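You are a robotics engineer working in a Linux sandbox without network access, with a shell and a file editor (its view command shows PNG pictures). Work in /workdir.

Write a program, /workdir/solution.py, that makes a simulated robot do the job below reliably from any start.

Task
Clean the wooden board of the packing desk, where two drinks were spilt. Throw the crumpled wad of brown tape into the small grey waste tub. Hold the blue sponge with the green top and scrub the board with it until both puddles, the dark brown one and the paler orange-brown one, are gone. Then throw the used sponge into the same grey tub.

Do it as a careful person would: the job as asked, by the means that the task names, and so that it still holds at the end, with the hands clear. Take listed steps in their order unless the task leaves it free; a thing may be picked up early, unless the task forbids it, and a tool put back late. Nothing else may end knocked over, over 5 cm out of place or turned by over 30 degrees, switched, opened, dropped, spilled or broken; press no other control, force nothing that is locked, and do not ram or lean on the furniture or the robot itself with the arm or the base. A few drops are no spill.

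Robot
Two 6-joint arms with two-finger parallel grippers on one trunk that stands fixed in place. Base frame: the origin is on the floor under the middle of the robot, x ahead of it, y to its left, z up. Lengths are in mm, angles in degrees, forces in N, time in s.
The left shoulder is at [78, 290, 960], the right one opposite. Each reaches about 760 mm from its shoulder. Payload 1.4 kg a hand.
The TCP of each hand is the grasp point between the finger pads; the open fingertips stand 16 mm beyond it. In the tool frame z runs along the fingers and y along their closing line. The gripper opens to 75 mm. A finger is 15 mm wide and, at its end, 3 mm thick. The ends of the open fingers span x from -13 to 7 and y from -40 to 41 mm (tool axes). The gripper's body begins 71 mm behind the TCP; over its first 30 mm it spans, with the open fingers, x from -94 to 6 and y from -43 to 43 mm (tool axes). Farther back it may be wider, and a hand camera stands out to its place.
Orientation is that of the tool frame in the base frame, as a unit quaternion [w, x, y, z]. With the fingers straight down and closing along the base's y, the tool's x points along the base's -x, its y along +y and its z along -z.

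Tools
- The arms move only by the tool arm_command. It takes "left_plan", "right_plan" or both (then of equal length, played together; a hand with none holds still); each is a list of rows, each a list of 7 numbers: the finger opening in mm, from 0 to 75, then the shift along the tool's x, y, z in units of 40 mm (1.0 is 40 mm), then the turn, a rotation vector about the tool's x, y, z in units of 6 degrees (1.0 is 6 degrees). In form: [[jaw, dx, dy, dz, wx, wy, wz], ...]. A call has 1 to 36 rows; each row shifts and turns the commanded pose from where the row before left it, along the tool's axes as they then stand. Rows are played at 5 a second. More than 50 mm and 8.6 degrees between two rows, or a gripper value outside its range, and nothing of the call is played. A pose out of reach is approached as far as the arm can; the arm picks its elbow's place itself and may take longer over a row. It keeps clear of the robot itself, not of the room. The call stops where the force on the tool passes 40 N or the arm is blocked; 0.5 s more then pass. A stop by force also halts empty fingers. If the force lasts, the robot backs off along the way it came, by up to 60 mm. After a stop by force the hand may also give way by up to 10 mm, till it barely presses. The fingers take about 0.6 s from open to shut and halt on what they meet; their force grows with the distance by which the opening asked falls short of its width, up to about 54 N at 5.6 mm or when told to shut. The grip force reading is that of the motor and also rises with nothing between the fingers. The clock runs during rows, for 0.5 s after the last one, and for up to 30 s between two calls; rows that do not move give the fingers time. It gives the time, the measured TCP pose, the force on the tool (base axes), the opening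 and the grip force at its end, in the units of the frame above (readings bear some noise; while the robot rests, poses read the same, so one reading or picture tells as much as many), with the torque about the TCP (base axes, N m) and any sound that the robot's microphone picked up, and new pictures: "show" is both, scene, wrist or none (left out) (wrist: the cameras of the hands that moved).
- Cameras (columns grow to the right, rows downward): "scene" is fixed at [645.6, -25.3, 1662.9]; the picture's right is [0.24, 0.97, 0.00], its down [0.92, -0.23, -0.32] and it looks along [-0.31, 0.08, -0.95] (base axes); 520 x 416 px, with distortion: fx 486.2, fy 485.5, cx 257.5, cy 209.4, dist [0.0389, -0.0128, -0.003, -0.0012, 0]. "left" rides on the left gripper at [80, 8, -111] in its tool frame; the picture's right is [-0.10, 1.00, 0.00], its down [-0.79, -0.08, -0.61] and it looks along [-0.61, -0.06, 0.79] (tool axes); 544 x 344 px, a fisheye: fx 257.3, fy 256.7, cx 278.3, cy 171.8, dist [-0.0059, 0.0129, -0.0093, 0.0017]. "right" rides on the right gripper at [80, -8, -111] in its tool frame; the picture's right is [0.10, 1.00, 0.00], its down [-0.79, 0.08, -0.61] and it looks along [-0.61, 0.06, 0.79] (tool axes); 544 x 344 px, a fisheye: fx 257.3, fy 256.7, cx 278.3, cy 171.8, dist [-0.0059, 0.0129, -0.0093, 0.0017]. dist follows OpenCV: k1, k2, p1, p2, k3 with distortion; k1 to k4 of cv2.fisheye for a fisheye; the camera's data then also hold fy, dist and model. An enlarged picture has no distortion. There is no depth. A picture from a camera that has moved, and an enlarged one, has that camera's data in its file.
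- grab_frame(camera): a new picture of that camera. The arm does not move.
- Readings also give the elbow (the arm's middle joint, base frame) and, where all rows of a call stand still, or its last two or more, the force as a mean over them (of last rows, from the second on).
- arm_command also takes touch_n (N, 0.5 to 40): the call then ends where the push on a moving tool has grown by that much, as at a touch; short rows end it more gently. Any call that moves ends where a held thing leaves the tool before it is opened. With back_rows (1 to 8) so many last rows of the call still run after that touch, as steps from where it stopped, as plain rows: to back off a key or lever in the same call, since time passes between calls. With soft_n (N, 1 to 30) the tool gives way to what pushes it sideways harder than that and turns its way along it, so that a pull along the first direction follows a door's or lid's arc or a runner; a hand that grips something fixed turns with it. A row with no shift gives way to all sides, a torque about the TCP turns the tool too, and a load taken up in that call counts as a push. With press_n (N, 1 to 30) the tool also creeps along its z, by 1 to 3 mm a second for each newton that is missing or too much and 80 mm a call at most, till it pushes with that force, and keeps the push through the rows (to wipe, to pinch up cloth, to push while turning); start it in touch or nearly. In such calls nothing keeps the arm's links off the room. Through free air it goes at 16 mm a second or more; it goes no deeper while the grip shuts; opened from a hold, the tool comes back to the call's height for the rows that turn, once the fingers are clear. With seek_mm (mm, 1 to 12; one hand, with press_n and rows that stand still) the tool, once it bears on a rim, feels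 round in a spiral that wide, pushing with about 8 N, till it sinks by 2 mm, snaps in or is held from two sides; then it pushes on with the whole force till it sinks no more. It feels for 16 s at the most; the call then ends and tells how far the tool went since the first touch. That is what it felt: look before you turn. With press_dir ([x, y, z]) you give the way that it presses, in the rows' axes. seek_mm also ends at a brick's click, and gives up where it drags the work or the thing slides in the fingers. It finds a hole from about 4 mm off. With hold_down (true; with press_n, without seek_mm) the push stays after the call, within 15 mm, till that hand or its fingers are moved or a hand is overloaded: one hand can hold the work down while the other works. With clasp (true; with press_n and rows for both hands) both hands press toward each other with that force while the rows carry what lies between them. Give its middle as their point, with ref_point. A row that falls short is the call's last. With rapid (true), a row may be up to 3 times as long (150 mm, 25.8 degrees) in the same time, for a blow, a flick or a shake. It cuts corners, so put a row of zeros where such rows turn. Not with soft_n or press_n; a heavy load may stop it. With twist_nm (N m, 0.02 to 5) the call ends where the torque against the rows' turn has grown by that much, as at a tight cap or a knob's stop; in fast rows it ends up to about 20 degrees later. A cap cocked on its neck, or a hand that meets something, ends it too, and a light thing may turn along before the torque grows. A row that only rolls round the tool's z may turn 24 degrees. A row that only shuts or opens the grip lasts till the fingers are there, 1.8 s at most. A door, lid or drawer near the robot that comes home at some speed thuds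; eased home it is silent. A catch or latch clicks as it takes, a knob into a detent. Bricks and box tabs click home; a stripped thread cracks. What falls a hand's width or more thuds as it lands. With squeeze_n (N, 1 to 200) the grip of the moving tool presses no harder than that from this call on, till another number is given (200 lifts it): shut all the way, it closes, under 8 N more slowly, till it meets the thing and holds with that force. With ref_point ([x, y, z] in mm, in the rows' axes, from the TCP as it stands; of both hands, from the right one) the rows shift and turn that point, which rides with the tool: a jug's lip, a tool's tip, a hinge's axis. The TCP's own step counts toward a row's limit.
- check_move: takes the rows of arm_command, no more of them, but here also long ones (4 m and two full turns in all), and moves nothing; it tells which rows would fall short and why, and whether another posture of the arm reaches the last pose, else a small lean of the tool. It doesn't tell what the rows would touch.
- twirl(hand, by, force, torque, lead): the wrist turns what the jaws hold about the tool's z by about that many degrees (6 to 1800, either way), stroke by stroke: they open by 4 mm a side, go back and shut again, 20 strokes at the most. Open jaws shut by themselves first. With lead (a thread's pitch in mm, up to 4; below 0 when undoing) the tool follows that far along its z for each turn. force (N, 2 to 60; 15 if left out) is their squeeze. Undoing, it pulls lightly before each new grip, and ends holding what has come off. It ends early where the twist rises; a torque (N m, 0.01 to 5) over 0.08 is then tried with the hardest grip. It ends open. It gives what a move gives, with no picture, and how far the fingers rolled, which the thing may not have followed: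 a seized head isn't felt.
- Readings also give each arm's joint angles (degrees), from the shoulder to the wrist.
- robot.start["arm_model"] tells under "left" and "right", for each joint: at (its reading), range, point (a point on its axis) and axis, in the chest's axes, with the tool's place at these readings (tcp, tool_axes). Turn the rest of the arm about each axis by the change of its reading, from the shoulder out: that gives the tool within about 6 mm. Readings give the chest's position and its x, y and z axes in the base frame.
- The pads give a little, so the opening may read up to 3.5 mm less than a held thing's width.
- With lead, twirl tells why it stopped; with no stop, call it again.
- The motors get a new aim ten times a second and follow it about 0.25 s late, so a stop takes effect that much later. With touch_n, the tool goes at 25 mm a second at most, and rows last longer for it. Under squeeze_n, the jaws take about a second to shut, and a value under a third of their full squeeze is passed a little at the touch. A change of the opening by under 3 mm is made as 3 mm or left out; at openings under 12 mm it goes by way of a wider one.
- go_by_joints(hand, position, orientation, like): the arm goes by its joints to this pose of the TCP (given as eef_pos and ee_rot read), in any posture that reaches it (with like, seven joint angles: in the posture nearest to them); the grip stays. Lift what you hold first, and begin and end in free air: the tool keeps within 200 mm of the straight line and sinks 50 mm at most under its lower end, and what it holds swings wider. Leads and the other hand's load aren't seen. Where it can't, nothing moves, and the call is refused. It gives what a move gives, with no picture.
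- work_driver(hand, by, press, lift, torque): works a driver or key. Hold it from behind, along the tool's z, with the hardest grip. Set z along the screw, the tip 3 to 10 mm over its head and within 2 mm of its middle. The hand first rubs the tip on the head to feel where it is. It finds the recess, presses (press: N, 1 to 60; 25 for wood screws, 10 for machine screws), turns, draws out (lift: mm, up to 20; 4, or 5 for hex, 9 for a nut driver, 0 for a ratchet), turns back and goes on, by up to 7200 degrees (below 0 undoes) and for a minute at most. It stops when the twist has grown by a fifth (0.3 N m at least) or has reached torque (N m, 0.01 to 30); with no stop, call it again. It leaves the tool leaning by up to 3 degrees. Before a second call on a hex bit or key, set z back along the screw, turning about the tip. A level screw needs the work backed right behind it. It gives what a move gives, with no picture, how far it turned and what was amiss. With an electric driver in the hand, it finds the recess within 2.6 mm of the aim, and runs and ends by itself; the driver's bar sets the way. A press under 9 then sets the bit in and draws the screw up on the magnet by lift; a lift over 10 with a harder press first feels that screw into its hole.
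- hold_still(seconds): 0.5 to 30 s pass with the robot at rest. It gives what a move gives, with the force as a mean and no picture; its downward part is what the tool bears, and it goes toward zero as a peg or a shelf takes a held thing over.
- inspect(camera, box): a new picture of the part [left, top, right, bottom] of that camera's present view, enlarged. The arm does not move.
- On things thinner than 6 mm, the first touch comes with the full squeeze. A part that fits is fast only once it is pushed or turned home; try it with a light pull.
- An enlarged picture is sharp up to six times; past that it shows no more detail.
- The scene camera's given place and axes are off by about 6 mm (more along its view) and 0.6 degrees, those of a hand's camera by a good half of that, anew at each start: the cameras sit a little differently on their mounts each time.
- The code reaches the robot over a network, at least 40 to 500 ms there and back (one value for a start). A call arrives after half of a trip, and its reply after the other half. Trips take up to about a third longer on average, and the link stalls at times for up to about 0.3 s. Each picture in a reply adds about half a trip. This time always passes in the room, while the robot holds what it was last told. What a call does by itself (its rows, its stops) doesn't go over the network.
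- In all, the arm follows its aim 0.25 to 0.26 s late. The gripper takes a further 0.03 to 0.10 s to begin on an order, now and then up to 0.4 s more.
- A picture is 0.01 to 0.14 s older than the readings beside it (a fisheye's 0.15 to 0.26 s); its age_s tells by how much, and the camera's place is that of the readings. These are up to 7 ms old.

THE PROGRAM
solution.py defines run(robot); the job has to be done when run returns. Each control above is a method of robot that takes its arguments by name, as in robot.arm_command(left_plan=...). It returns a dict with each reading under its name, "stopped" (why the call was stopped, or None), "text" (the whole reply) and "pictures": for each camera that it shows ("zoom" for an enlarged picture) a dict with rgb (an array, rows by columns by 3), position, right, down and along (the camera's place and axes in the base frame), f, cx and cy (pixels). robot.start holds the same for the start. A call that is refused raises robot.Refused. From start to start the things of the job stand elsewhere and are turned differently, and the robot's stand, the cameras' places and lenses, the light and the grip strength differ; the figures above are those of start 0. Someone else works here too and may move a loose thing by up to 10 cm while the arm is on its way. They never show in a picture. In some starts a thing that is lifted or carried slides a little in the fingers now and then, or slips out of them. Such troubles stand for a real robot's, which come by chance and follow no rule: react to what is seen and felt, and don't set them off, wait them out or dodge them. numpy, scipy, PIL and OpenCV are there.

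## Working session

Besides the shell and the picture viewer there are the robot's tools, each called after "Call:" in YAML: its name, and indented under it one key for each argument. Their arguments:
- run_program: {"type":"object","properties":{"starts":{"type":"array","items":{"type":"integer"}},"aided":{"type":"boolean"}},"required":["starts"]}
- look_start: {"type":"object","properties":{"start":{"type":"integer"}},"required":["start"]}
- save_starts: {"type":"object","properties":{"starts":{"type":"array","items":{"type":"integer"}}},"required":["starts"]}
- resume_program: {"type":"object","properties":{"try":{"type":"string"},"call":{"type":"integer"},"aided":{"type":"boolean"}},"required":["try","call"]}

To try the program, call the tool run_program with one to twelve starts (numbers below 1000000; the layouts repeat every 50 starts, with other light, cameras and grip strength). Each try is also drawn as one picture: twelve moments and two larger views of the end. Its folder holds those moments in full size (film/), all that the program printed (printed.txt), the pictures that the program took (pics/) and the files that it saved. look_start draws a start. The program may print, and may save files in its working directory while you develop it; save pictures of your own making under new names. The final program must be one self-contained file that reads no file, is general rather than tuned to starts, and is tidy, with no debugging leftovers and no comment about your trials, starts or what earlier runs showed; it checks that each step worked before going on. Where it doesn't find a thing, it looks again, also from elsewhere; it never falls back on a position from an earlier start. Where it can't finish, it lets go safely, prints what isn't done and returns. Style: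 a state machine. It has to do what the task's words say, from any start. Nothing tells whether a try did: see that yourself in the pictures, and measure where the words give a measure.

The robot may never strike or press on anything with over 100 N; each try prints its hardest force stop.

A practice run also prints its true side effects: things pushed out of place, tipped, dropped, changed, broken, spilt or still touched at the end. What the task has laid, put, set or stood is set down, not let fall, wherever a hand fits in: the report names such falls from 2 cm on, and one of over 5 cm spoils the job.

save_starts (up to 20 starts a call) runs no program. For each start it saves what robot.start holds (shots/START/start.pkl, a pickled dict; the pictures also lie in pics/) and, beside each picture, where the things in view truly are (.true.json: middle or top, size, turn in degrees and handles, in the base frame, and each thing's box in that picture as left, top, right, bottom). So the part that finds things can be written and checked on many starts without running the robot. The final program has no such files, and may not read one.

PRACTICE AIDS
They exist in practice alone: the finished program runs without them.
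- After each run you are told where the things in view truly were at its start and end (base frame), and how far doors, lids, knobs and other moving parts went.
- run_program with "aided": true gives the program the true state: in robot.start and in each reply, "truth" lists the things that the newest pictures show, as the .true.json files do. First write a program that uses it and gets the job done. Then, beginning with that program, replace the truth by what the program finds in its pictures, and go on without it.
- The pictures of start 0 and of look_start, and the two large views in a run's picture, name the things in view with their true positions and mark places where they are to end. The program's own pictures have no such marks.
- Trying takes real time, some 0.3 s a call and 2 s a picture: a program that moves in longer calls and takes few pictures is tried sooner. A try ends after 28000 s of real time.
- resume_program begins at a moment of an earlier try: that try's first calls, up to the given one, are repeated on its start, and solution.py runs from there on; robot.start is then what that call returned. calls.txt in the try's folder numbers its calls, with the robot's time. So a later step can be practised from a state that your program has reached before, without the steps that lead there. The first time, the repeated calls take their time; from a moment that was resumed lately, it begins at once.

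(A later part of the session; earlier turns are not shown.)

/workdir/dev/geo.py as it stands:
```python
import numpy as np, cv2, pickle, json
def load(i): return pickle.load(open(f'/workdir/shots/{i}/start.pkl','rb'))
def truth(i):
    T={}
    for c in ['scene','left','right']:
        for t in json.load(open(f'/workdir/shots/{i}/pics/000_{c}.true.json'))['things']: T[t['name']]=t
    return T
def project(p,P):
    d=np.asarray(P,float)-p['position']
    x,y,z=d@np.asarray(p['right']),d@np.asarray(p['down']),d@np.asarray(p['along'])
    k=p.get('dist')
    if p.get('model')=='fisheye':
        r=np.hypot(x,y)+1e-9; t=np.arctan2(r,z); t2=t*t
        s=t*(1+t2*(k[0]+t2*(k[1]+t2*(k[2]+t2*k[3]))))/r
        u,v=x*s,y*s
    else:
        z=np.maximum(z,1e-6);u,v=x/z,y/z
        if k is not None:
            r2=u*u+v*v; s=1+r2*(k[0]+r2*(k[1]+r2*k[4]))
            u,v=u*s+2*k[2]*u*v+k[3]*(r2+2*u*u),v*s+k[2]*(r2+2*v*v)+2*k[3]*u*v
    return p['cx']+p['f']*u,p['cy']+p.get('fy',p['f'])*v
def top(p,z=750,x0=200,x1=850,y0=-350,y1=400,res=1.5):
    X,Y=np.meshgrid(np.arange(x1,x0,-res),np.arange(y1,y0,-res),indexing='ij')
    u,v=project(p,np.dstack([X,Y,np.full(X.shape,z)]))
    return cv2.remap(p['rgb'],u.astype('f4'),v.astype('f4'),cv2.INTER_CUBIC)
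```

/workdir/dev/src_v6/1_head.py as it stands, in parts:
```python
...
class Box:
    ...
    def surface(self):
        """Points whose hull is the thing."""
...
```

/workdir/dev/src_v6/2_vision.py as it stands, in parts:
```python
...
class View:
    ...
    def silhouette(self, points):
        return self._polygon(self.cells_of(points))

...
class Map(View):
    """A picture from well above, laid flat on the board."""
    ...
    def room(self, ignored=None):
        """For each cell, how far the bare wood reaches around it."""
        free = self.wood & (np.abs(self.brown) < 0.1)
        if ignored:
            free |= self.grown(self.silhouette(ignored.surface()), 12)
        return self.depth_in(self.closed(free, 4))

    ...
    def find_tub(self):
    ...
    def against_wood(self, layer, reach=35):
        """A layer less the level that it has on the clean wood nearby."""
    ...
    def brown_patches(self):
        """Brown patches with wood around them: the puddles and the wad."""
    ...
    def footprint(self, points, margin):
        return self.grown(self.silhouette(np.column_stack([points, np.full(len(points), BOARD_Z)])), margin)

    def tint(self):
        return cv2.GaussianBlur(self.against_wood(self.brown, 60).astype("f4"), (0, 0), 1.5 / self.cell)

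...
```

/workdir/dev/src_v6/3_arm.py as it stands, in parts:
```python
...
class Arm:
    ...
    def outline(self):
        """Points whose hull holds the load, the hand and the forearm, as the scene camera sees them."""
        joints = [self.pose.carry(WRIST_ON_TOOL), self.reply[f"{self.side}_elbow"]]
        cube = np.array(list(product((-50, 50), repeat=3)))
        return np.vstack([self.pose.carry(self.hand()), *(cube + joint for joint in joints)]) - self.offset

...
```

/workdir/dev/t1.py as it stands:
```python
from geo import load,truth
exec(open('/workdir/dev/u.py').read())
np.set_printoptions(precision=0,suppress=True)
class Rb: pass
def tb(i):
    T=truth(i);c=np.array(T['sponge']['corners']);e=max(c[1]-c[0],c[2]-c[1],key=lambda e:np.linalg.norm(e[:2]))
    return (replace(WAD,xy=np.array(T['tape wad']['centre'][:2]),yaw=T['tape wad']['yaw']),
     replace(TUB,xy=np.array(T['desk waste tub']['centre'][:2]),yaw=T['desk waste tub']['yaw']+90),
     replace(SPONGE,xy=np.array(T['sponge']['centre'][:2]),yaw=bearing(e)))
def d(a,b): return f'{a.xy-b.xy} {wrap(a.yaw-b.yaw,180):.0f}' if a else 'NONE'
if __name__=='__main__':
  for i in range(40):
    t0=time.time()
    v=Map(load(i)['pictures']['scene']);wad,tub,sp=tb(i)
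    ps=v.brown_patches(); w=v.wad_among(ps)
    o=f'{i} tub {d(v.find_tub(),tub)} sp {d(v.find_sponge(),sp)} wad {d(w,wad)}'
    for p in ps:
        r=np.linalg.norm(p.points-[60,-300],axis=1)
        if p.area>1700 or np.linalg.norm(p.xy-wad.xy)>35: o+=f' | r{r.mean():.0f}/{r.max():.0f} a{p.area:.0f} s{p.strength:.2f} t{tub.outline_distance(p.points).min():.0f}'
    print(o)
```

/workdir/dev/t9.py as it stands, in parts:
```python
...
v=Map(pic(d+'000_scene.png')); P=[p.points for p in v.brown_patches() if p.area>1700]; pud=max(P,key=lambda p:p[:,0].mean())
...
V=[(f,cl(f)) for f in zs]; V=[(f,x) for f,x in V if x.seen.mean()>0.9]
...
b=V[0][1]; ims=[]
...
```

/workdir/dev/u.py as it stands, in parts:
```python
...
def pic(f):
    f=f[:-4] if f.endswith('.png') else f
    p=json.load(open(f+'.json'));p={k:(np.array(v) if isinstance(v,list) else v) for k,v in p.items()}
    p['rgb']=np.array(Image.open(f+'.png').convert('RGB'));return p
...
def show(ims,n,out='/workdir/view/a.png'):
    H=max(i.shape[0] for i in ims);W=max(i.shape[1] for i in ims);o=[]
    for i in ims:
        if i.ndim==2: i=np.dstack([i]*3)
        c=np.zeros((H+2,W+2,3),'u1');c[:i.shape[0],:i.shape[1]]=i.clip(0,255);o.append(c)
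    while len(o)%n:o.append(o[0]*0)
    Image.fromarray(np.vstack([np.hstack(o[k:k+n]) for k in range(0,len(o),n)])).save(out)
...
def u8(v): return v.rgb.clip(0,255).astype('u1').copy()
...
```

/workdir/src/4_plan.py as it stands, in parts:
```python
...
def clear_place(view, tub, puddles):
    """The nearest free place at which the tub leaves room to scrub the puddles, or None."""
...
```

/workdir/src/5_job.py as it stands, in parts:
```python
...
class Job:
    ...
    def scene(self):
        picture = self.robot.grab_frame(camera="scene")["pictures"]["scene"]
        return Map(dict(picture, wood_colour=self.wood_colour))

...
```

```bash
cd /workdir; cp -r src dev/src_v7; cat runs/032_start8/log.txt | cut -c1-260 | head -90; ls runs/032_start8/pics | grep -c png
```

```text
#0 t0 p0 STATE survey 
#3 t7 p1 survey Box([618.9  74.7] yaw -44 foot 750.0) Box([450.5 266.1] yaw -8 foot 750.0) Box([502.9  59.3] yaw 39 foot 750.0) <[426.4  89.8] [650.1 -99. ]> |r [ 269.6 -439.5 1000.6] [-30.2  12.1  -0.2] w75.0 F[-2.8  3.5 -4.1]
#3 t7 p1 STATE take_wad 
#3 t7 p1 wad plan Pose([502.9  59.3 770.1] [39.1 35.   0. ]) 56.00 |r [ 269.6 -439.5 1000.6] [-30.2  12.1  -0.2] w75.0 F[-2.8  3.5 -4.1]
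#5 t14 p2 wad seen Box([509.3  72.2] yaw 42 foot 750.0) |r [472.2  29.6 869.3] [38.3 35.3 -0.3] w56.0 F[-4.5 -3.   0.3] T:wad[504.  59. 760.]
   td [504.1 118.6 772.6] 12.16 10.06 [-7.6 -6.4  4.7]
   td [504.2 118.6 772.6] 18.06 10.06 [0.4 1.  4.4]
#10 t22 p2 felt 5.48 |r [504.2 118.6 772.6] [39.4 35.9  0.3] w0.0 F[0.4 1.  4.4] T:wad[504.  59. 760.]
#15 t29 p3 wad seen Box([505.   64.5] yaw 40 foot 755.5) |r [510.6  74.5 854.5] [39.  36.  -0.4] w55.7 F[-1.3 -0.8  0.8] T:wad[504.  59. 760.]
#17 t32 p4 wad seen Box([500.1  61.4] yaw 41 foot 755.5) |r [506.   65.  809.1] [38.7 36.  -0.3] w55.7 F[-0.1  0.1  1. ] T:wad[504.  59. 760.]
#21 t36 p4 down Pose([500.1  61.4 775.6] [39.1 35.   0. ]) |r [501.7  61.9 775.7] [38.8 35.8 -0.3] w55.7 F[-1.1  0.7  2.5] T:wad[504.  59. 760.]
#23 t39 p4 pressed |r [501.5  62.9 772. ] [39.  36.  -0.2] w34.6 F[0.8 1.  3.6] T:wad[504.  59. 760.]
#25 t42 p5 gripped |r [502.6  61.6 771.6] [38.7 36.  -0.6] w25.0 F[-6.7 -4.5  6.2] T:wad[506.  56. 760.]
#25 t42 p5 STATE bin_wad 
#25 t42 p5 drop Pose([615.7  76.4 849.2] [34.1 60.   0. ]) |r [502.6  61.6 771.6] [38.7 36.  -0.6] w25.0 F[-6.7 -4.5  6.2] T:wad[506.  56. 760.]
#29 t48 p6 TUB MOVED |r [615.6  76.8 853.4] [34.2 60.2 -0.2] w25.0 F[-3.3 -0.6  2. ] T:wad[621.  75. 840.]
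#32 t53 p7 STATE bin_wad 
#32 t53 p7 drop Pose([631.4 -17.7 847.7] [26.3 52.   0. ]) |r [429.1  89.  866.7] [46.7 35.8  0. ] w25.0 F[ 6.7  5.3 -0.1] T:wad[433.  82. 852.]
#36 t59 p8 release Pose([631.4 -17.7 847.7] [26.3 52.   0. ]) |r [633.2 -16.1 855.4] [26.6 52.6 -0.3] w25.0 F[0.1 0.8 2.5] T:wad[637. -18. 842.] T:tub[636. -21. 780.]
#39 t70 p8 let go |r [629.9 -18.9 886.3] [26.4 50.9 -0.2] w0.5 F[ 5.1  2.2 -0.8] T:wad[635. -23. 764.] T:tub[636. -21. 780.]
#39 t70 p8 STATE survey 
#42 t74 p10 in tub True False |r [ 267.9 -440.8 1001.8] [-30.1  12.3  -0.4] w0.5 F[1.1 1.4 0.5]
#42 t74 p10 survey Box([633.9 -19.8] yaw -42 foot 750.0) Box([450.5 266.4] yaw -8 foot 750.0) None <[426.4  89.8] [ 653.1 -119.1]> |r [ 267.9 -440.8 1001.8] [-30.1  12.3  -0.4] w0.5 F[1.1 1.4 0.5]
#42 t74 p10 STATE clear_tub 
#42 t74 p10 SETBACK there is no room to slide the tub to |r [ 267.9 -440.8 1001.8] [-30.1  12.3  -0.4] w0.5 F[1.1 1.4 0.5]
#42 t74 p10 STATE recover 
#45 t84 p10 let go |r [ 267.4 -439.5 1045.1] [-30.   12.   -0.1] w0.0 F[-1.7  0.8 -2. ]
#45 t84 p10 STATE survey 
#48 t85 p12 in tub True False |r [ 268.7 -441.4 1003.4] [-30.1  11.9  -0. ] w0.0 F[ 4.8 -2.2  3.1]
#48 t85 p12 survey Box([634.  -19.8] yaw -42 foot 750.0) Box([450.6 266.4] yaw -8 foot 750.0) None <[426.4  89.8] [ 653.1 -119.1]> |r [ 268.7 -441.4 1003.4] [-30.1  11.9  -0. ] w0.0 F[ 4.8 -2.2  3.1]
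#48 t85 p12 STATE clear_tub 
#48 t85 p12 SETBACK there is no room to slide the tub to |r [ 268.7 -441.4 1003.4] [-30.1  11.9  -0. ] w0.0 F[ 4.8 -2.2  3.1]
#48 t85 p12 STATE recover 
#51 t95 p12 let go |r [ 266.9 -439.3 1046. ] [-29.8  12.3  -0.1] w0.0 F[-2.2  1.6 -2.9]
#51 t95 p12 STATE survey 
#54 t96 p14 in tub True False |r [ 268.1 -441.1 1003.6] [-30.   12.1  -0.1] w0.0 F[ 5.2 -2.8  3.2]
#54 t96 p14 survey Box([634.  -19.7] yaw -42 foot 750.0) Box([450.4 264.8] yaw -5 foot 750.0) None <[426.4  89.8] [ 653.1 -119.1]> |r [ 268.1 -441.1 1003.6] [-30.   12.1  -0.1] w0.0 F[ 5.2 -2.8  3.2]
#54 t96 p14 STATE clear_tub 
#54 t96 p14 SETBACK there is no room to slide the tub to |r [ 268.1 -441.1 1003.6] [-30.   12.1  -0.1] w0.0 F[ 5.2 -2.8  3.2]
#54 t96 p14 STATE recover 
#57 t106 p14 let go |r [ 266.7 -439.  1046.1] [-30.   12.2   0.1] w0.0 F[-2.   1.2 -2.9]
#57 t106 p14 STATE survey 
#60 t108 p16 in tub True False |r [ 267.3 -439.9 1001.6] [-30.   11.8  -0.1] w0.0 F[ 2.7 -2.5  1.9]
#60 t108 p16 survey Box([634.1 -19.7] yaw -41 foot 750.0) Box([454.6 263.3] yaw -5 foot 750.0) None <[426.4  89.8] [ 653.1 -119.1]> |r [ 267.3 -439.9 1001.6] [-30.   11.8  -0.1] w0.0 F[ 2.7 -2.5  1.9]
#60 t108 p16 STATE take_sponge 
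#60 t108 p16 STATE pass_sponge 
#60 t108 p16 stage Pose([448.6 263.8 779.5] [-5.1 25.   0. ]) Pose([400.6 203.  779.5] [55.9 25.   0. ]) |r [ 267.3 -439.9 1001.6] [-30.   11.8  -0.1] w0.0 F[ 2.7 -2.5  1.9]
#62 t114 p17 sponge seen <Box([448.2 263.2] yaw -8 foot 776.3) m0.29 l4.6> |l [426.2 265.4 869.6] [-5.1 25.7 -0. ] w75.0 F[-0.1  0.2  1.5] T:sponge[456. 262. 766.]
#64 t118 p18 sponge seen <Box([451.2 263.3] yaw -8 foot 773.4) m0.30 l3.2> |l [451.8 264.4 818.6] [-7.6 25.8 -1.2] w75.0 F[ 0.8 -0.5  2.2] T:sponge[456. 262. 766.]
   td [449.  265.  772.5] 5.04 4.94 [-0.5 -0.9  1.5]
   td [448.8 264.5 763.7] 4.14 4.94 [ 0.3 -0.6  1.9]
   td [448.9 264.9 763.1] 12.34 4.94 [-2.2  0.7 10.2]
#69 t124 p18 felt -4.62 Pose([447.3 264.8 779.7] [-8.3 25.  -1.3]) |l [448.9 264.9 763.1] [-8.1 25.5 -1.5] w74.9 F[-2.2  0.7 10.2] T:sponge[456. 262. 766.]
#72 t128 p18 down |l [448.8 264.8 774.5] [-8.2 25.4 -1.4] w75.0 F[ 0.1 -0.2  1.6] T:sponge[456. 262. 766.]
#74 t134 p19 gripped |l [450.7 265.  774.8] [-8.2 26.1 -1.4] w33.6 F[ 0.5 -0.3  1.5] T:sponge[458. 263. 767.]
   td [401.9 203.5 787.7] 4.47 3.67 [0.7 0.4 1.9]
   td [402.5 202.8 781.2] 6.17 3.67 [-0.9  0.7  2.7]
   td [403.2 202.6 778.2] 9.67 3.67 [-0.2  0.2  5.2]
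#80 t143 p19 put |l [403.2 202.6 778.2] [55.6 25.1 -2.2] w30.7 F[-0.2  0.2  5.2] T:sponge[406. 208. 767.]
#84 t154 p19 let go |l [396.6 205.5 824. ] [55.9 24.8 -0.8] w0.0 F[-0.7  1.5 -1. ] T:sponge[400. 209. 766.]
#84 t154 p19 STATE survey 
#88 t161 p21 in tub True False |l [ 296.8  391.5 1028.6] [20.2 18.   0.2] w0.0 F[-3.  -1.5 -4. ]
#88 t161 p21 survey Box([634.  -19.7] yaw -42 foot 750.0) Box([396.9 207.1] yaw 54 foot 750.0) None <[426.4  89.8] [ 653.1 -119.1]> |l [ 296.8  391.5 1028.6] [20.2 18.   0.2] w0.0 F[-3.  -1.5 -4. ]
#88 t161 p21 STATE take_sponge 
#92 t169 p24 sponge seen <Box([392.8 215.6] yaw 55 foot 788.2) m0.30 l0.7> |r [360.5 159.5 876.5] [53.4 45.2 -0.2] w75.0 F[-3.1 -4.5 -0.3]
#94 t172 p25 sponge seen <Box([391.3 214. ] yaw 55 foot 786.7) m0.29 l1.4> |r [389.8 211.3 834.5] [54.5 45.6 -0.6] w75.0 F[-0.5 -0.6  1.1] T:sponge[400. 209. 766.]
   td [387.1 209.6 782.5] 9.53 9.13 [-0.5  0.4  1.4]
   td [387.3 210.1 775.2] 9.83 9.13 [-0.4 -0.6  1.8]
   td [387.2 210.1 774.8] 16.73 9.13 [-2.5 -5.2  4.3]
#99 t178 p25 felt -5.07 Pose([386.9 209.6 791.9] [54.8 45.  -1.4]) |r [387.2 210.1 774.8] [54.6 45.6 -1. ] w74.9 F[-2.5 -5.2  4.3] T:sponge[400. 209. 766.]
#103 t184 p25 down |r [387.1 211.  786.6] [54.6 45.6 -1.1] w75.0 F[-0.6 -0.7  2.3] T:sponge[400. 209. 766.]
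#105 t190 p26 gripped |r [388.5 213.1 787.8] [54.3 46.5 -1.6] w32.6 F[ 0.  -1.1  2.6] T:sponge[401. 211. 767.]
#105 t190 p26 STATE scrub 
#109 t194 p28 load located [  5.7 -10.4] [-6.5  7.4  7.6] |r [416.4  81.3 812.7] [76.6 41.1 -1.6] w29.8 F[ 5.2  5.4 -2.3] T:sponge[419.  83. 790.]
#113 t197 p30 load located [ 0.9 -0.9] [-0.8 -3.   7.6] |r [420.9  68.4 813.5] [76.6 40.7 -1.3] w29.8 F[ 3.4  3.4 -1.3] T:sponge[423.  71. 792.]
   td [423.6  71.8 795.5] 6.54 8.90 [1.  0.6 2.6]
   td [425.4  73.3 785.8] 14.34 8.90 [-2.8 -1.8  5.3]
   td [426.2  74.9 781.7] 19.94 8.90 [-4.5 -3.4  7.9]
   td [426.9  75.7 780.6] 22.94 8.90 [-4.  -4.4  8.4]
#118 t204 p30 down [426.4  89.8] Pose([427.2  86.9 787.8] [76.8 46.5 -1.6]) 12 [74.1 70.8] |r [426.9  75.7 780.6] [76.7 43.2 -2.4] w30.1 F[-4.  -4.4  8.4] T:sponge[430.  77. 767.]
#121 t216 p31 rubbed 26.34 |r [446.5  86.9 784. ] [76.1 47.2 -5.3] w29.9 F[7.3 4.  0.8] T:sponge[455.  88. 767.]
#123 t227 p31 rubbed 25.74 |r [428.7  97.8 783.4] [78.4 47.3 -3.4] w29.9 F[3.1 6.3 1.8] T:sponge[432. 104. 767.]
#125 t238 p31 rubbed 26.64 |r [447.8  87.2 784.3] [76.1 47.3 -5.6] w29.9 F[5.6 4.  1.9] T:sponge[457.  89. 767.]
#127 t248 p31 rubbed 25.44 |r [429.2  98.2 783.1] [78.6 47.3 -3.4] w29.9 F[3.6 7.4 2.2] T:sponge[432. 104. 767.]
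#128 t250 p31 STATE scrub 
#133 t258 p33 load located [-8.4  0.9] [ 0.1 -4.   7.6] |r [ 641.  -141.   826.2] [17.3 41.9 -1.6] w29.8 F[0.8 1.  1. ] T:sponge[ 651. -140.  806.]
#138 t263 p35 load located [-0.9  0.9] [-8.2 -3.   7.6] |r [ 631.9 -142.1  826.3] [17.  41.8 -1.6] w29.8 F[0.1 0.3 0.8] T:sponge[ 642. -143.  806.]
   td [ 636.4 -140.3  787.7] 15.72 8.30 [3.5 0.9 1.4]
   td [ 638.8 -140.3  783.7] 23.62 8.30 [0.9 0.6 6.1]
   td [ 639.4 -140.1  782. ] 25.92 8.30 [-6.2 -2.1  6.4]
86
```

```bash
cd /workdir; cat dev/t9.py; cat runs/032_start59/log.txt | cut -c1-260 | grep -v '   td' | head -100; ls runs/032_start59/pics | grep png | tr '\n' ' '
```

```text
from t1 import *
d='/workdir/runs/032_start59/pics/'
zs=sorted(glob.glob(d+'*zoom.png'))
wc=Map(pic(d+'000_scene.png')).wood_colour
v=Map(pic(d+'000_scene.png')); P=[p.points for p in v.brown_patches() if p.area>1700]; pud=max(P,key=lambda p:p[:,0].mean())
def cl(f): return Map(dict(pic(f),wood_colour=wc),around(pud.mean(0),110),1.0)
V=[(f,cl(f)) for f in zs]; V=[(f,x) for f,x in V if x.seen.mean()>0.9]
print([f[-12:] for f,_ in V])
b=V[0][1]; ims=[]
for f,x in V[:1]+V[-3:]:
    r=x.residue(pud,b); im=u8(x); outline(im,x.footprint(pud,0),(255,0,0))
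    if r is not None: outline(im,x.dbg[1],(0,255,0)); print(f[-12:],len(r),x.dbg[2])
    ims+= [cv2.resize(im,None,fx=2,fy=2)]
for f,x in V[:1]+V[-3:]: ims.append(cv2.resize((128+1000*(x.dbg[0] if hasattr(x,'dbg') else x.tint())).clip(0,255).astype('u1'),None,fx=2,fy=2))
show(ims,4)
#0 t0 p0 STATE survey 
#2 t4 p1 survey Box([631.  37.] yaw 38 foot 750.0) Box([573.6 163.4] yaw -83 foot 750.0) Box([ 597.8 -107.3] yaw 20 foot 750.0) <[473.5  62.8] [ 695.  -123.7]> |l [ 298.2  387.6 1026.9] [20.1 17.8  0.1] w75.0 F[-3.6 -2.6 -4.7]
#2 t4 p1 STATE take_wad 
#2 t4 p1 wad plan Pose([ 597.8 -107.3  770.1] [19.7 35.   0. ]) 56.00 |l [ 298.2  387.6 1026.9] [20.1 17.8  0.1] w75.0 F[-3.6 -2.6 -4.7]
#4 t12 p2 wad seen Box([ 589.2 -112.2] yaw 19 foot 750.0) |r [ 561.8 -122.6  869.3] [19.8 35.3 -0. ] w56.1 F[ 0.3 -0.3 -0.2] T:wad[ 587. -118.  760.]
#9 t19 p2 felt 2.08 |r [568.6 -71.8 769.2] [20.1 35.6  0.1] w0.0 F[-3.2 -1.8  4.3] T:wad[ 587. -118.  760.]
#14 t26 p3 wad seen Box([ 586.9 -114.6] yaw 20 foot 752.1) |r [ 590.5 -111.9  836.7] [19.6 35.5  0. ] w56.4 F[-0.3  1.2  2.2] T:wad[ 587. -118.  760.]
#16 t28 p4 wad seen Box([ 585.9 -115.8] yaw 20 foot 752.1) |r [ 586.9 -113.4  807.7] [19.6 35.4  0. ] w56.4 F[-0.3  0.6  0.8] T:wad[ 587. -118.  760.]
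#19 t31 p4 down Pose([ 585.9 -115.8  772.2] [19.7 35.   0. ]) |r [ 587.9 -114.7  772.2] [19.5 35.5 -0.1] w56.4 F[-0.4  0.5  1.8] T:wad[ 587. -118.  760.]
#21 t34 p4 pressed |r [ 586.6 -114.9  769.3] [19.6 35.6 -0.1] w35.6 F[1.1 1.1 5.8] T:wad[ 587. -118.  760.]
#23 t36 p5 gripped |r [ 587.8 -113.2  768.8] [19.7 36.   0.4] w25.1 F[-6.9 -1.8  4.7] T:wad[ 586. -116.  760.]
#23 t36 p5 STATE bin_wad 
#23 t36 p5 drop Pose([619.6  28.9 845. ] [30.4 52.   0. ]) |r [ 587.8 -113.2  768.8] [19.7 36.   0.4] w25.1 F[-6.9 -1.8  4.7] T:wad[ 586. -116.  760.]
#27 t43 p6 TUB MOVED |r [619.7  29.4 850.8] [30.2 52.5  0.2] w25.1 F[-5.9 -3.9  2.8] T:wad[621.  24. 839.]
#30 t47 p7 STATE bin_wad 
#30 t47 p7 drop Pose([644.6 -28.6 845. ] [24.9 52.   0. ]) |r [472.7  63.2 861.8] [41.3 35.7  0.1] w25.1 F[ 6.6  4.8 -1.8] T:wad[473.  57. 849.]
#34 t53 p8 release Pose([644.6 -28.6 845. ] [24.9 52.   0. ]) |r [645.9 -27.3 851.6] [25.1 52.6 -0. ] w25.1 F[5.3 2.4 1.1] T:wad[646. -29. 840.] T:tub[647. -30. 780.]
#37 t63 p8 let go |r [643.7 -30.3 882.4] [25.1 51.   0.1] w0.0 F[ 0.2  0.2 -1.9] T:wad[642. -33. 764.] T:tub[647. -30. 780.]
#37 t63 p8 STATE survey 
#40 t67 p10 in tub True False |r [ 270.4 -441.1  998.9] [-30.   12.2  -0.4] w0.0 F[-0.6  1.8 -1.7]
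#40 t67 p10 survey Box([655.9 -20.4] yaw 39 foot 750.0) Box([573.6 163.3] yaw -83 foot 750.0) None <[473.5  62.9] [ 695.  -123.7]> |r [ 270.4 -441.1  998.9] [-30.   12.2  -0.4] w0.0 F[-0.6  1.8 -1.7]
#40 t67 p10 STATE take_sponge 
#40 t67 p10 STATE pass_sponge 
#40 t67 p10 stage Pose([573.  169.3 778.8] [-83.4  40.    0. ]) Pose([436.2 167.3 778.8] [51.2 40.   0. ]) |r [ 270.4 -441.1  998.9] [-30.   12.2  -0.4] w0.0 F[-0.6  1.8 -1.7]
#42 t74 p11 sponge seen <Box([559.7 160.6] yaw -82 foot 778.0) m0.26 l2.4> |l [567.1 211.4 869.9] [-83.5  39.6   0.4] w75.0 F[-5.  -0.8 -0.8] T:sponge[562. 153. 766.]
#44 t78 p12 sponge seen <Box([558.9 158.7] yaw -82 foot 776.0) m0.24 l2.0> |l [563.8 163.9 824.3] [-82.1  40.6  -0.5] w75.0 F[-0.4  0.6  2.2] T:sponge[562. 153. 766.]
#50 t84 p12 felt -2.78 Pose([559.1 163.7 781.6] [-81.7  40.   -1.3]) |l [559.6 162.8 766.8] [-81.8  40.5  -0.6] w75.0 F[-1.5  2.2  5.9] T:sponge[562. 153. 766.]
#54 t90 p12 down |l [558.7 162.5 778.4] [-81.7  40.5  -0.7] w75.0 F[-5.4  0.2  1.7] T:sponge[559. 153. 766.]
#56 t95 p13 gripped |l [559.9 161.9 778.1] [-81.6  40.8  -0.7] w31.9 F[-0.8  0.2  3.2] T:sponge[563. 153. 767.]
#63 t108 p13 put |l [426.3 160.1 778.6] [50.9 40.  -1.5] w29.4 F[-2.3  1.   4.6] T:sponge[430. 168. 767.]
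#67 t118 p13 let go |l [422.  161.9 822.4] [51.1 40.  -0.2] w0.0 F[ 1.  -1.4 -1.1] T:sponge[425. 171. 766.]
#67 t118 p13 STATE survey 
#71 t126 p15 in tub True False |l [ 298.4  389.6 1029.1] [20.  18.2  0.4] w0.0 F[-2.4 -1.1 -1.8]
#71 t126 p15 survey Box([656.  -20.5] yaw 39 foot 750.0) Box([435.9 183.3] yaw 48 foot 750.0) None <[473.5  62.9] [ 695.  -123.7]> |l [ 298.4  389.6 1029.1] [20.  18.2  0.4] w0.0 F[-2.4 -1.1 -1.8]
#71 t126 p15 STATE take_sponge 
#75 t133 p18 sponge seen <Box([420.2 173.2] yaw 47 foot 784.3) m0.33 l2.3> |r [386.8 129.1 871.1] [47.4 45.  -0.1] w75.0 F[-1.6 -1.9  2.3] T:sponge[425. 171. 766.]
#77 t136 p19 sponge seen <Box([420.3 170.4] yaw 46 foot 783.5) m0.31 l1.7> |r [417.9 169.6 830.7] [47.4 45.6  1.5] w75.0 F[0.4 0.7 2.2] T:sponge[425. 171. 766.]
#82 t142 p19 felt -3.41 Pose([417.3 166.1 788.6] [45.7 45.   1.3]) |r [418.7 168.4 773.2] [46.  46.1  1.4] w74.7 F[-2.  -2.3  3.9] T:sponge[425. 171. 766.]
#85 t146 p19 down |r [417.4 166.1 782.4] [45.9 45.4  1.3] w75.0 F[ 0.  -0.2  1.6] T:sponge[425. 171. 766.]
#87 t152 p20 gripped |r [419.5 168.5 784.8] [45.8 46.3  1.3] w33.5 F[0.8 0.6 2.6] T:sponge[428. 171. 767.]
#87 t152 p20 STATE scrub 
#91 t156 p22 load located [-0. -0.] [-14.3 -13.    6.1] |r [443.4  36.9 809.7] [41.  40.5  1.2] w30.7 F[ 5.5  4.8 -2.5] T:sponge[451.  40. 790.]
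#96 t162 p22 down [473.5  62.9] Pose([458.2  47.5 784.8] [41.3 46.3  1.3]) 12 [78.5 81.5] |r [449.1  41.5 780.5] [41.2 43.4  1.3] w31.0 F[-2.2 -0.4  6.3] T:sponge[457.  45. 767.]
#99 t174 p23 rubbed 21.89 |r [469.4  41.5 781.6] [40.6 46.8 -0.2] w31.0 F[5.4 1.6 0.9] T:sponge[483.  42. 767.]
#101 t184 p23 rubbed 23.59 |r [453.8  60.2 783.3] [42.7 46.9  2.7] w30.7 F[4.6 5.3 1.3] T:sponge[462.  67. 768.]
#103 t195 p23 rubbed 21.89 |r [471.5  41.5 781.6] [40.4 46.7 -0.4] w31.0 F[5.6 1.5 1. ] T:sponge[485.  42. 767.]
#105 t206 p23 rubbed 23.09 |r [456.1  59.7 782.8] [42.6 46.9  2.9] w30.7 F[3.9 4.7 0.7] T:sponge[465.  67. 768.]
#106 t207 p23 STATE scrub 
#111 t214 p25 load located [ 0.9 -0. ] [-14.3 -13.    6.1] |r [ 663.2 -151.4  824.2] [30.3 41.7  1. ] w30.7 F[1.6 0.4 2.1] T:sponge[ 671. -147.  807.]
#115 t220 p25 down [ 695.  -123.7] Pose([ 678.4 -143.2  784.8] [30.5 46.3  1.3]) 12 [56.5 54.9] |r [ 671.  -149.7  778.4] [30.4 43.6  0.5] w31.0 F[-7.2 -0.9  6.5] T:sponge[ 678. -145.  767.]
#118 t230 p26 rubbed 30.60 |r [ 689.9 -152.4  779.6] [30.3 47.5 -1.1] w31.0 F[11.5  0.4  1.5] T:sponge[ 701. -151.  767.]
#120 t240 p26 rubbed 30.80 |r [ 687.3 -141.4  779.8] [30.9 47.6 -0.9] w31.0 F[8.2 3.2 3.5] T:sponge[ 698. -135.  767.]
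#122 t250 p26 rubbed 30.70 |r [ 689.5 -152.5  779.7] [30.4 47.5 -1. ] w31.0 F[10.7  0.2  2.3] T:sponge[ 702. -151.  767.]
#124 t259 p26 rubbed 31.20 |r [ 686.6 -140.9  780.2] [30.9 47.8 -0.8] w31.0 F[9.5 2.6 1.4] T:sponge[ 698. -135.  767.]
#125 t261 p26 STATE check_board 
#128 t264 p27 residue [473.5  62.9] 0  |r [ 689.6 -126.6  873. ] [15.6 45.7  0.1] w30.7 F[-11.7  -3.1  -0.5] T:sponge[ 701. -127.  855.]
#130 t270 p28 residue [ 695.  -123.7] 312 [685.3 -98.2] |r [418.5 167.  875.6] [52.6 46.7 -0.1] w30.7 F[-0.5 -1.2  1. ] T:sponge[429. 173. 855.]
#130 t270 p28 STATE scrub 
#134 t276 p30 load located [-0.9  0.9] [-13.4 -13.    6.1] |r [ 665.6 -135.4  824.4] [32.6 41.7  1.2] w30.7 F[5.2 0.7 1.9] T:sponge[ 675. -131.  806.]
#138 t282 p30 down [685.3 -98.2] Pose([ 680.1 -128.   784.8] [32.9 46.3  1.3]) 10 [42.7 40. ] |r [ 673.8 -134.6  779.8] [32.8 43.6  0.8] w31.0 F[0.  0.  5.2] T:sponge[ 682. -129.  767.]
#141 t292 p31 rubbed 28.90 |r [ 688.8 -133.5  780.3] [32.7 46.9 -0.9] w31.0 F[10.7  1.9  2. ] T:sponge[ 701. -131.  767.]
#143 t302 p31 rubbed 30.40 |r [ 682.6 -134.   781.8] [32.7 46.1 -0.8] w30.7 F[-10.2  -1.3   3.7] T:sponge[ 695. -128.  768.]
#145 t311 p31 rubbed 28.90 |r [ 688.4 -133.   780.3] [32.7 47.  -0.9] w31.0 F[10.1  2.6  2.3] T:sponge[ 701. -130.  767.]
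#147 t321 p31 rubbed 30.40 |r [ 683.5 -133.1  781.8] [32.7 46.2 -0.8] w30.7 F[-10.6  -1.5   3.5] T:sponge[ 696. -127.  768.]
#148 t323 p31 STATE check_board 
#151 t326 p32 residue [473.5  62.9] 0  |r [ 695.6 -125.8  878.7] [15.9 46.7  0.2] w30.7 F[10.1  1.6  0.6] T:sponge[ 709. -126.  859.]
#153 t331 p33 residue [ 695.  -123.7] 0  |r [418.6 166.3 874.1] [52.6 46.4 -0.1] w30.7 F[2.3 2.6 0.5] T:sponge[430. 173. 853.]
#153 t331 p33 STATE bin_sponge 
#153 t331 p33 drop Pose([637.9 -35.  862.9] [39.7 54.3  0. ]) |r [418.6 166.3 874.1] [52.6 46.4 -0.1] w30.7 F[2.3 2.6 0.5] T:sponge[430. 173. 853.]
#157 t336 p35 load located [-0.  -1.8] [-14.3 -12.    6.1] |r [637.9 -34.9 866.5] [39.4 54.4 -0.1] w30.7 F[3.5 2.8 2.6] T:wad[642. -33. 764.] T:sponge[650. -26. 850.] T:tub[647. -30. 780.]
#157 t336 p35 release Pose([637.9 -36.8 862.9] [39.7 54.3  0. ]) |r [637.9 -34.9 866.5] [39.4 54.4 -0.1] w30.7 F[3.5 2.8 2.6] T:wad[642. -33. 764.] T:sponge[650. -26. 850.] T:tub[647. -30. 780.]
#160 t347 p35 let go |r [637.3 -35.5 898.4] [39.8 53.2  0.2] w0.0 F[ 2.   0.5 -0.5] T:wad[649. -34. 765.] T:sponge[643. -19. 782.] T:tub[647. -30. 780.]
#160 t347 p35 STATE survey 
#163 t351 p37 in tub True True |r [ 266.7 -439.3 1000.5] [-30.4  12.3  -0.5] w0.0 F[-1.3  2.2 -0.5]
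#163 t351 p37 survey Box([656.  -20.5] yaw 39 foot 750.0) Box([660.   -1.2] yaw 38 foot 750.0) None <[473.5  62.9] [ 695.  -123.7]> |r [ 266.7 -439.3 1000.5] [-30.4  12.3  -0.5] w0.0 F[-1.3  2.2 -0.5]
#164 t351 p38 end 0 |r [ 266.7 -439.3 1000.5] [-30.4  12.3  -0.5] w0.0 F[-1.3  2.2 -0.5] T:wad[649. -34. 765.] T:sponge[643. -19. 782.] T:tub[647. -30. 780.]
#165 t351 p39 end 0 |r [ 266.7 -439.3 1000.5] [-30.4  12.3  -0.5] w0.0 F[-1.3  2.2 -0.5] T:wad[649. -34. 765.] T:sponge[643. -19. 782.] T:tub[647. -30. 780.]
000_left.png 000_right.png 000_scene.png 002_scene.png 005_right.png 017_right.png 019_right.png 027_right.png 033_scene.png 036_scene.png 041_scene.png 047_scene.png 048_zoom.png 051_left.png 053_left.png 067_left.png 087_scene.png 088_zoom.png 089_zoom.png 090_zoom.png 092_right.png 095_right.png 105_right.png 111_scene.png 112_zoom.png 118_right.png 136_scene.png 137_zoom.png 142_right.png 157_zoom.png 159_zoom.png 162_scene.png 163_zoom.png 168_right.png 182_zoom.png 185_zoom.png 188_scene.png 189_zoom.png 194_scene.png 195_zoom.png 196_zoom.png 197_zoom.png 
```

```bash
cd /workdir/dev; python3 t9.py; cat > t16.py <<'E'
from t1 import *
d='/workdir/runs/032_start8/pics/'
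wc=Map(pic(d+'000_scene.png')).wood_colour
v0=Map(pic(d+'002_scene.png')) if os.path.exists(d+'002_scene.png') else Map(pic(d+'000_scene.png'))
fs_=sorted(glob.glob(d+'*scene.png')); print([f[-13:] for f in fs_[:8]])
v0=Map(dict(pic(fs_[1]),wood_colour=wc)); v=Map(dict(pic(fs_[5]),wood_colour=wc))
P=[p.points for p in v0.brown_patches() if p.area>1700]
tub=v.find_tub(); print(tub.xy,tub.yaw)
free=v.room(ignored=tub)>0
a=u8(v0); b=u8(v); outline(b,free,(0,255,0)); outline(b,v.silhouette(tub.surface()),(255,0,0))
for p in P: outline(b,v.footprint(p,0),(0,0,255))
show([a,b],2,'/workdir/view/b.png')
print(clear_place(v,tub,P))
E
python3 t16.py; head -20 t1.py
```

```text
['090_zoom.png', '137_zoom.png', '159_zoom.png', '163_zoom.png', '185_zoom.png', '197_zoom.png']
090_zoom.png 2906 0.0021512809
185_zoom.png 0 0.0034485757
197_zoom.png 0 0.0030863816
['000_scene.png', '004_scene.png', '037_scene.png', '040_scene.png', '045_scene.png', '051_scene.png', '059_scene.png', '067_scene.png']
[634. -20.] 138.3411032637959
None
from geo import load,truth
exec(open('/workdir/dev/u.py').read())
np.set_printoptions(precision=0,suppress=True)
class Rb: pass
def tb(i):
    T=truth(i);c=np.array(T['sponge']['corners']);e=max(c[1]-c[0],c[2]-c[1],key=lambda e:np.linalg.norm(e[:2]))
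    return (replace(WAD,xy=np.array(T['tape wad']['centre'][:2]),yaw=T['tape wad']['yaw']),
     replace(TUB,xy=np.array(T['desk waste tub']['centre'][:2]),yaw=T['desk waste tub']['yaw']+90),
     replace(SPONGE,xy=np.array(T['sponge']['centre'][:2]),yaw=bearing(e)))
def d(a,b): return f'{a.xy-b.xy} {wrap(a.yaw-b.yaw,180):.0f}' if a else 'NONE'
if __name__=='__main__':
  for i in range(40):
    t0=time.time()
    v=Map(load(i)['pictures']['scene']);wad,tub,sp=tb(i)
    ps=v.brown_patches(); w=v.wad_among(ps)
    o=f'{i} tub {d(v.find_tub(),tub)} sp {d(v.find_sponge(),sp)} wad {d(w,wad)}'
    for p in ps:
        r=np.linalg.norm(p.points-[60,-300],axis=1)
        if p.area>1700 or np.linalg.norm(p.xy-wad.xy)>35: o+=f' | r{r.mean():.0f}/{r.max():.0f} a{p.area:.0f} s{p.strength:.2f} t{tub.outline_distance(p.points).min():.0f}'
    print(o)
```

View /workdir/view/a.png

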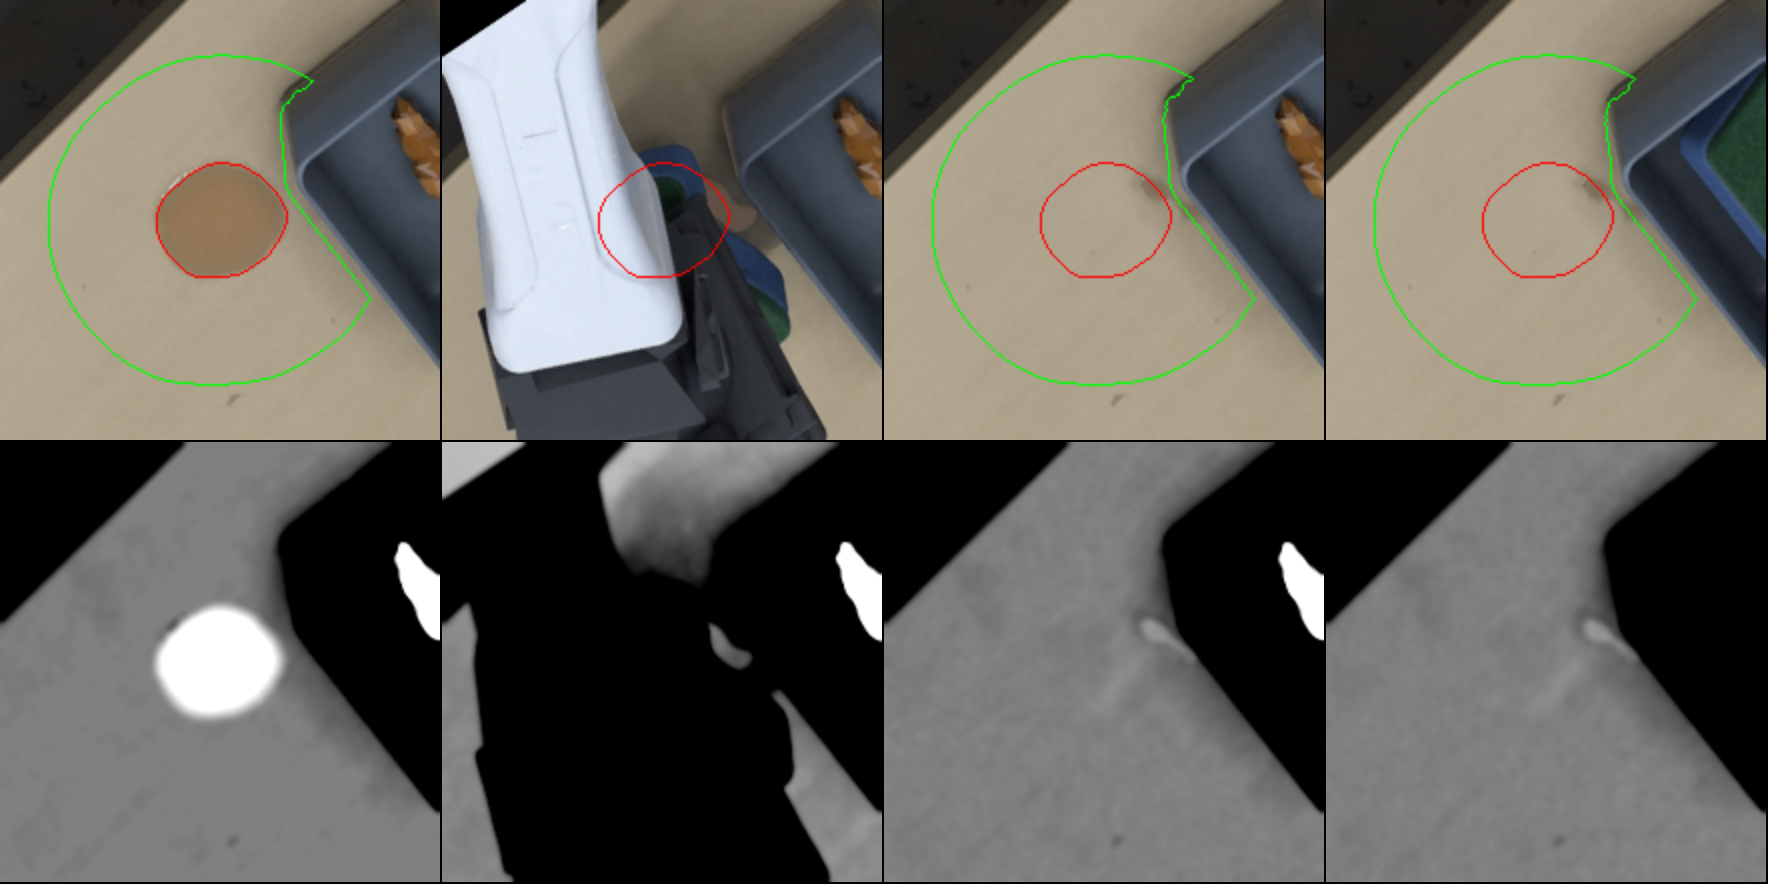

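View /workdir/view/b.png

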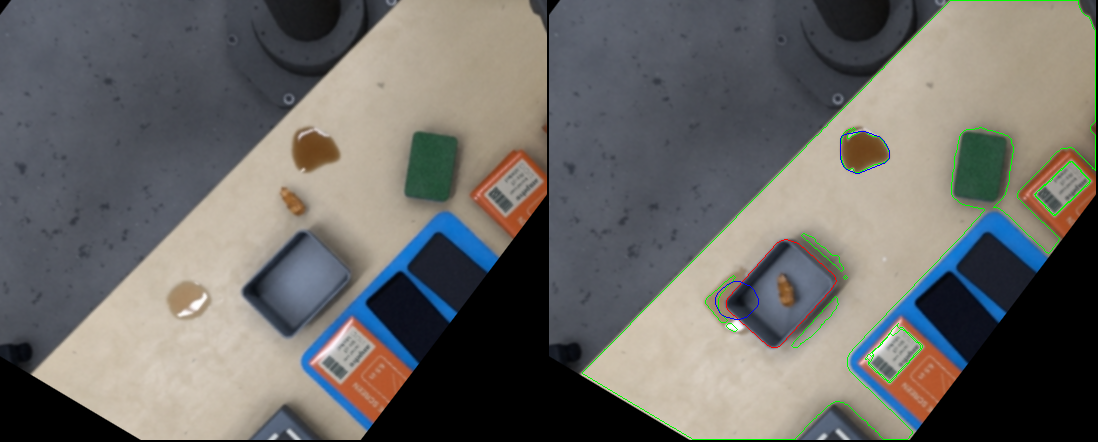

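```bash
cd /workdir/dev; cat >> t9.py <<'E'
x=V[-1][1]; tint,zone,grain=x.dbg
np.set_printoptions(precision=0,linewidth=250)
print((1000*tint[84:112:2,124:160:2]).astype(int)); print(zone[84:112:2,124:160:2].astype(int))
print((100*x.against_wood(x.light)[84:112:2,124:160:2]).astype(int))
print((1000*x.against_wood(x.red+x.yellow)[84:112:2,124:160:2]).astype(int))
E
python3 t9.py
```

```text
['090_zoom.png', '137_zoom.png', '159_zoom.png', '163_zoom.png', '185_zoom.png', '197_zoom.png']
090_zoom.png 2906 0.0021512809
185_zoom.png 0 0.0034485757
197_zoom.png 0 0.0030863816
[[ -19  -28  -34  -34  -33  -36  -41  -50  -59  -69  -96 -204 -395 -544 -736 -910 -963 -983]
 [ -22  -32  -34  -34  -35  -39  -45  -51  -56  -62  -80 -179 -381 -567 -770 -892 -935 -964]
 [ -23  -31  -30  -21  -17  -26  -40  -52  -58  -59  -70 -158 -367 -577 -765 -858 -903 -945]
 [ -22  -26  -17    2   13    5  -11  -33  -51  -58  -64 -133 -332 -554 -738 -828 -869 -914]
 [ -21  -23  -10   11   21   19   11   -2  -26  -49  -60 -103 -266 -498 -697 -799 -834 -879]
 [ -18  -24  -14    9   20   20   16   13    0  -29  -55  -80 -183 -398 -619 -755 -806 -849]
 [ -12  -19  -14    2   17   21   19   19   15   -4  -37  -63 -114 -265 -488 -673 -772 -823]
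 [  -7  -12  -14  -10    1   13   16   14   13    7  -10  -35  -68 -148 -325 -539 -698 -783]
 [  -3   -7  -11  -15  -11   -5   -4   -6   -6   -3    0   -5  -31  -75 -180 -375 -577 -712]
 [  -1   -3   -5   -8   -9  -10  -16  -21  -20  -17   -9    2   -3  -27  -76 -207 -417 -607]
 [   0   -1   -1   -3   -4   -7  -14  -19  -20  -20  -19  -10   -3  -10  -28  -85 -242 -462]
 [   2    2    0   -1   -3   -5  -11  -16  -18  -19  -21  -20  -16  -14  -19  -32 -111 -298]
 [   8    7    2   -1   -3   -6  -11  -16  -18  -19  -22  -27  -28  -22  -20  -25  -59 -167]
 [  11    9    3   -1   -5   -8  -12  -16  -19  -21  -23  -28  -32  -28  -27  -35  -53  -95]]
[[1 1 1 1 1 1 1 1 1 1 0 0 0 0 0 0 0 0]
 [1 1 1 1 1 1 1 1 1 1 0 0 0 0 0 0 0 0]
 [1 1 1 1 1 1 1 1 1 1 0 0 0 0 0 0 0 0]
 [1 1 1 1 1 1 1 1 1 1 0 0 0 0 0 0 0 0]
 [1 1 1 1 1 1 1 1 1 1 0 0 0 0 0 0 0 0]
 [1 1 1 1 1 1 1 1 1 1 0 0 0 0 0 0 0 0]
 [1 1 1 1 1 1 1 1 1 1 1 0 0 0 0 0 0 0]
 [1 1 1 1 1 1 1 1 1 1 1 0 0 0 0 0 0 0]
 [1 1 1 1 1 1 1 1 1 1 1 1 0 0 0 0 0 0]
 [1 1 1 1 1 1 1 1 1 1 1 1 1 0 0 0 0 0]
 [1 1 1 1 1 1 1 1 1 1 1 1 1 1 0 0 0 0]
 [1 1 1 1 1 1 1 1 1 1 1 1 1 1 0 0 0 0]
 [1 1 1 1 1 1 1 1 1 1 1 1 1 1 1 0 0 0]
 [1 1 1 1 1 1 1 1 1 1 1 1 1 1 1 1 0 0]]
[[  -4   -9  -11  -13  -11  -11  -13  -16  -20  -21  -26  -30  -50  -19  -84 -143 -144 -148]
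 [  -5  -12  -12  -15  -14  -13  -13  -15  -18  -21  -23  -28  -38  -21 -131 -130 -139 -145]
 [  -5  -11  -15  -22  -19  -18  -18  -19  -17  -19  -21  -23  -38  -25 -128 -128 -134 -145]
 [  -8  -11  -11  -31  -34  -34  -30  -24  -22  -18  -20  -23  -35  -27 -116 -120 -124 -133]
 [ -10  -12  -32  -32  -35  -34  -35  -36  -28  -22  -22  -22  -26  -30 -102 -113 -118 -126]
 [  -6  -10  -12  -28  -34  -35  -36  -35  -32  -27  -23  -21  -20  -45  -55 -103 -111 -117]
 [  -3   -5   -7  -18  -32  -35  -34  -32  -33  -32  -25  -23  -21  -26  -36  -79 -101 -113]
 [  -1   -2   -4  -10  -23  -31  -31  -31  -30  -29  -29  -25  -22  -21  -35  -38  -88 -104]
 [  -1   -2   -3   -7  -11  -15  -20  -18  -14  -13  -21  -27  -27  -25  -25  -41  -42  -91]
 [  -1   -3   -3   -4   -7   -9  -11  -12  -10   -9  -10  -22  -30  -35  -34  -35  -39  -50]
 [  -1   -2   -2   -4   -6   -6   -8   -8   -9   -9  -10  -15  -29  -37  -39  -42  -41  -37]
 [   1   -1   -3   -3   -4   -5   -8   -7   -8   -9   -9  -11  -22  -34  -38  -38  -38  -35]
 [   1    0   -2   -2   -4   -5   -5   -7   -8   -8   -9  -10  -16  -30  -34  -36  -32  -32]
 [   1    0   -1   -1   -2   -5   -6   -6   -7   -7   -8   -8  -14  -19  -20  -23  -25  -27]]
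[[ -10  -11  -11   -1    2   -2    0   -3   -1   -4   -3  -58 -315 -434 -519 -536 -537 -568]
 [  -5   -8    4    7   -3   -7   -4   -2   -2    1    2  -28 -342 -439 -540 -500 -534 -535]
 [  -3   -8    3   31   31   10   -6   -7   -9   -2    4  -11 -354 -433 -479 -487 -494 -537]
 [  -3    6    9  110  139  129   81   25   -1   -7    5    0 -286 -433 -486 -467 -510 -516]
 [   1   17   88  120  119  117  121  125   51   -5    8    8 -145 -425 -518 -470 -469 -507]
 [  -1   -8    2  106  117  132  109  114  120   39    0   -2  -39 -359 -465 -483 -461 -490]
 [  -1   -9    2   61  128  127  116  119  118  109   17   -4   -2 -126 -418 -494 -490 -496]
 [  -8   -7   -4    4   70  119  125  117  109  109   87   32   -4  -12 -213 -437 -504 -486]
 [  -2    0   -4   -3   10   27   51   38   23   30   78   98   39    3  -33 -303 -458 -492]
 [   0    5    7    5   13   16   12    4    3    7    6   88  107   92   64  -18 -365 -468]
 [  -2    2    6    6   12   13    9    2    4    6    0   23   91  102   97  103  -54 -405]
 [   0    3   11    5    8   10    9    6    1    9    5    9   46   95   79  101   87 -164]
 [   6    8    3    5    5   12    4   -2    6    4    6   -2    7   72   82   92   69    1]
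 [   7    4    2    1   -4    5    0    6    2   -2    0   -4    0   25   32   30   13    1]]
```

```bash
cd /workdir; cat runs/032_start59/printed.txt | tail -20; ls runs/032_start59 runs/032_start59/film; grep -h "survey\|search" runs/032_start60/log.txt | cut -c1-250 | head -8
```

```text
Done.
runs/032_start59:
calls.txt
film
film.png
log.txt
pics
printed.txt
solution.py

runs/032_start59/film:
00_0s.png
01_22s.png
02_43s.png
03_63s.png
04_84s.png
05_109s.png
06_133s.png
07_156s.png
08_203s.png
09_248s.png
10_310s.png
11_353s.png
#0 t0 p0 STATE survey 
#3 t7 p1 survey Box([540.7  54.8] yaw -38 foot 750.0) Box([462.8 186.9] yaw -90 foot 750.0) Box([471.4 -30.3] yaw 34 foot 750.0) <[ 576.8 -103. ]> |r [ 267.1 -438.7 1000. ] [-30.1  11.7  -0.3] w74.9 F[-2.1  2.3 -1.6]
#3 t7 p1 STATE search 
#15 t22 p11 search Box([540.7  54.8] yaw -38 foot 750.0) Box([462.8 186.9] yaw -90 foot 750.0) Box([471.4 -30.3] yaw 34 foot 750.0) <[583.6 -85.4] [359.9 105.2]> |r [ 269.4 -439.3  999.3] [-29.9  12.1  -0.3] w74.9 F[-2.9  3.8 -4.2]
#42 t69 p16 STATE survey 
#45 t73 p18 survey Box([540.9  55.1] yaw -38 foot 750.0) Box([463.  187.2] yaw 89 foot 750.0) None <[583.6 -85.4] [359.9 105.2]> |r [ 269.4 -439.6  999.8] [-29.9  12.2  -0.4] w0.0 F[-3.3  4.2 -3.8]
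#71 t124 p21 STATE survey 
#75 t131 p23 survey Box([540.8  54.9] yaw -38 foot 750.0) Box([413. 180.] yaw 53 foot 750.0) Box([371.2 101.9] yaw -62 foot 750.0) <[583.6 -85.4] [359.9 105.2]> |l [ 299.1  390.8 1029.7] [19.9 17.9  0.4] w0.0 F[1.4 0.  1.6]
```

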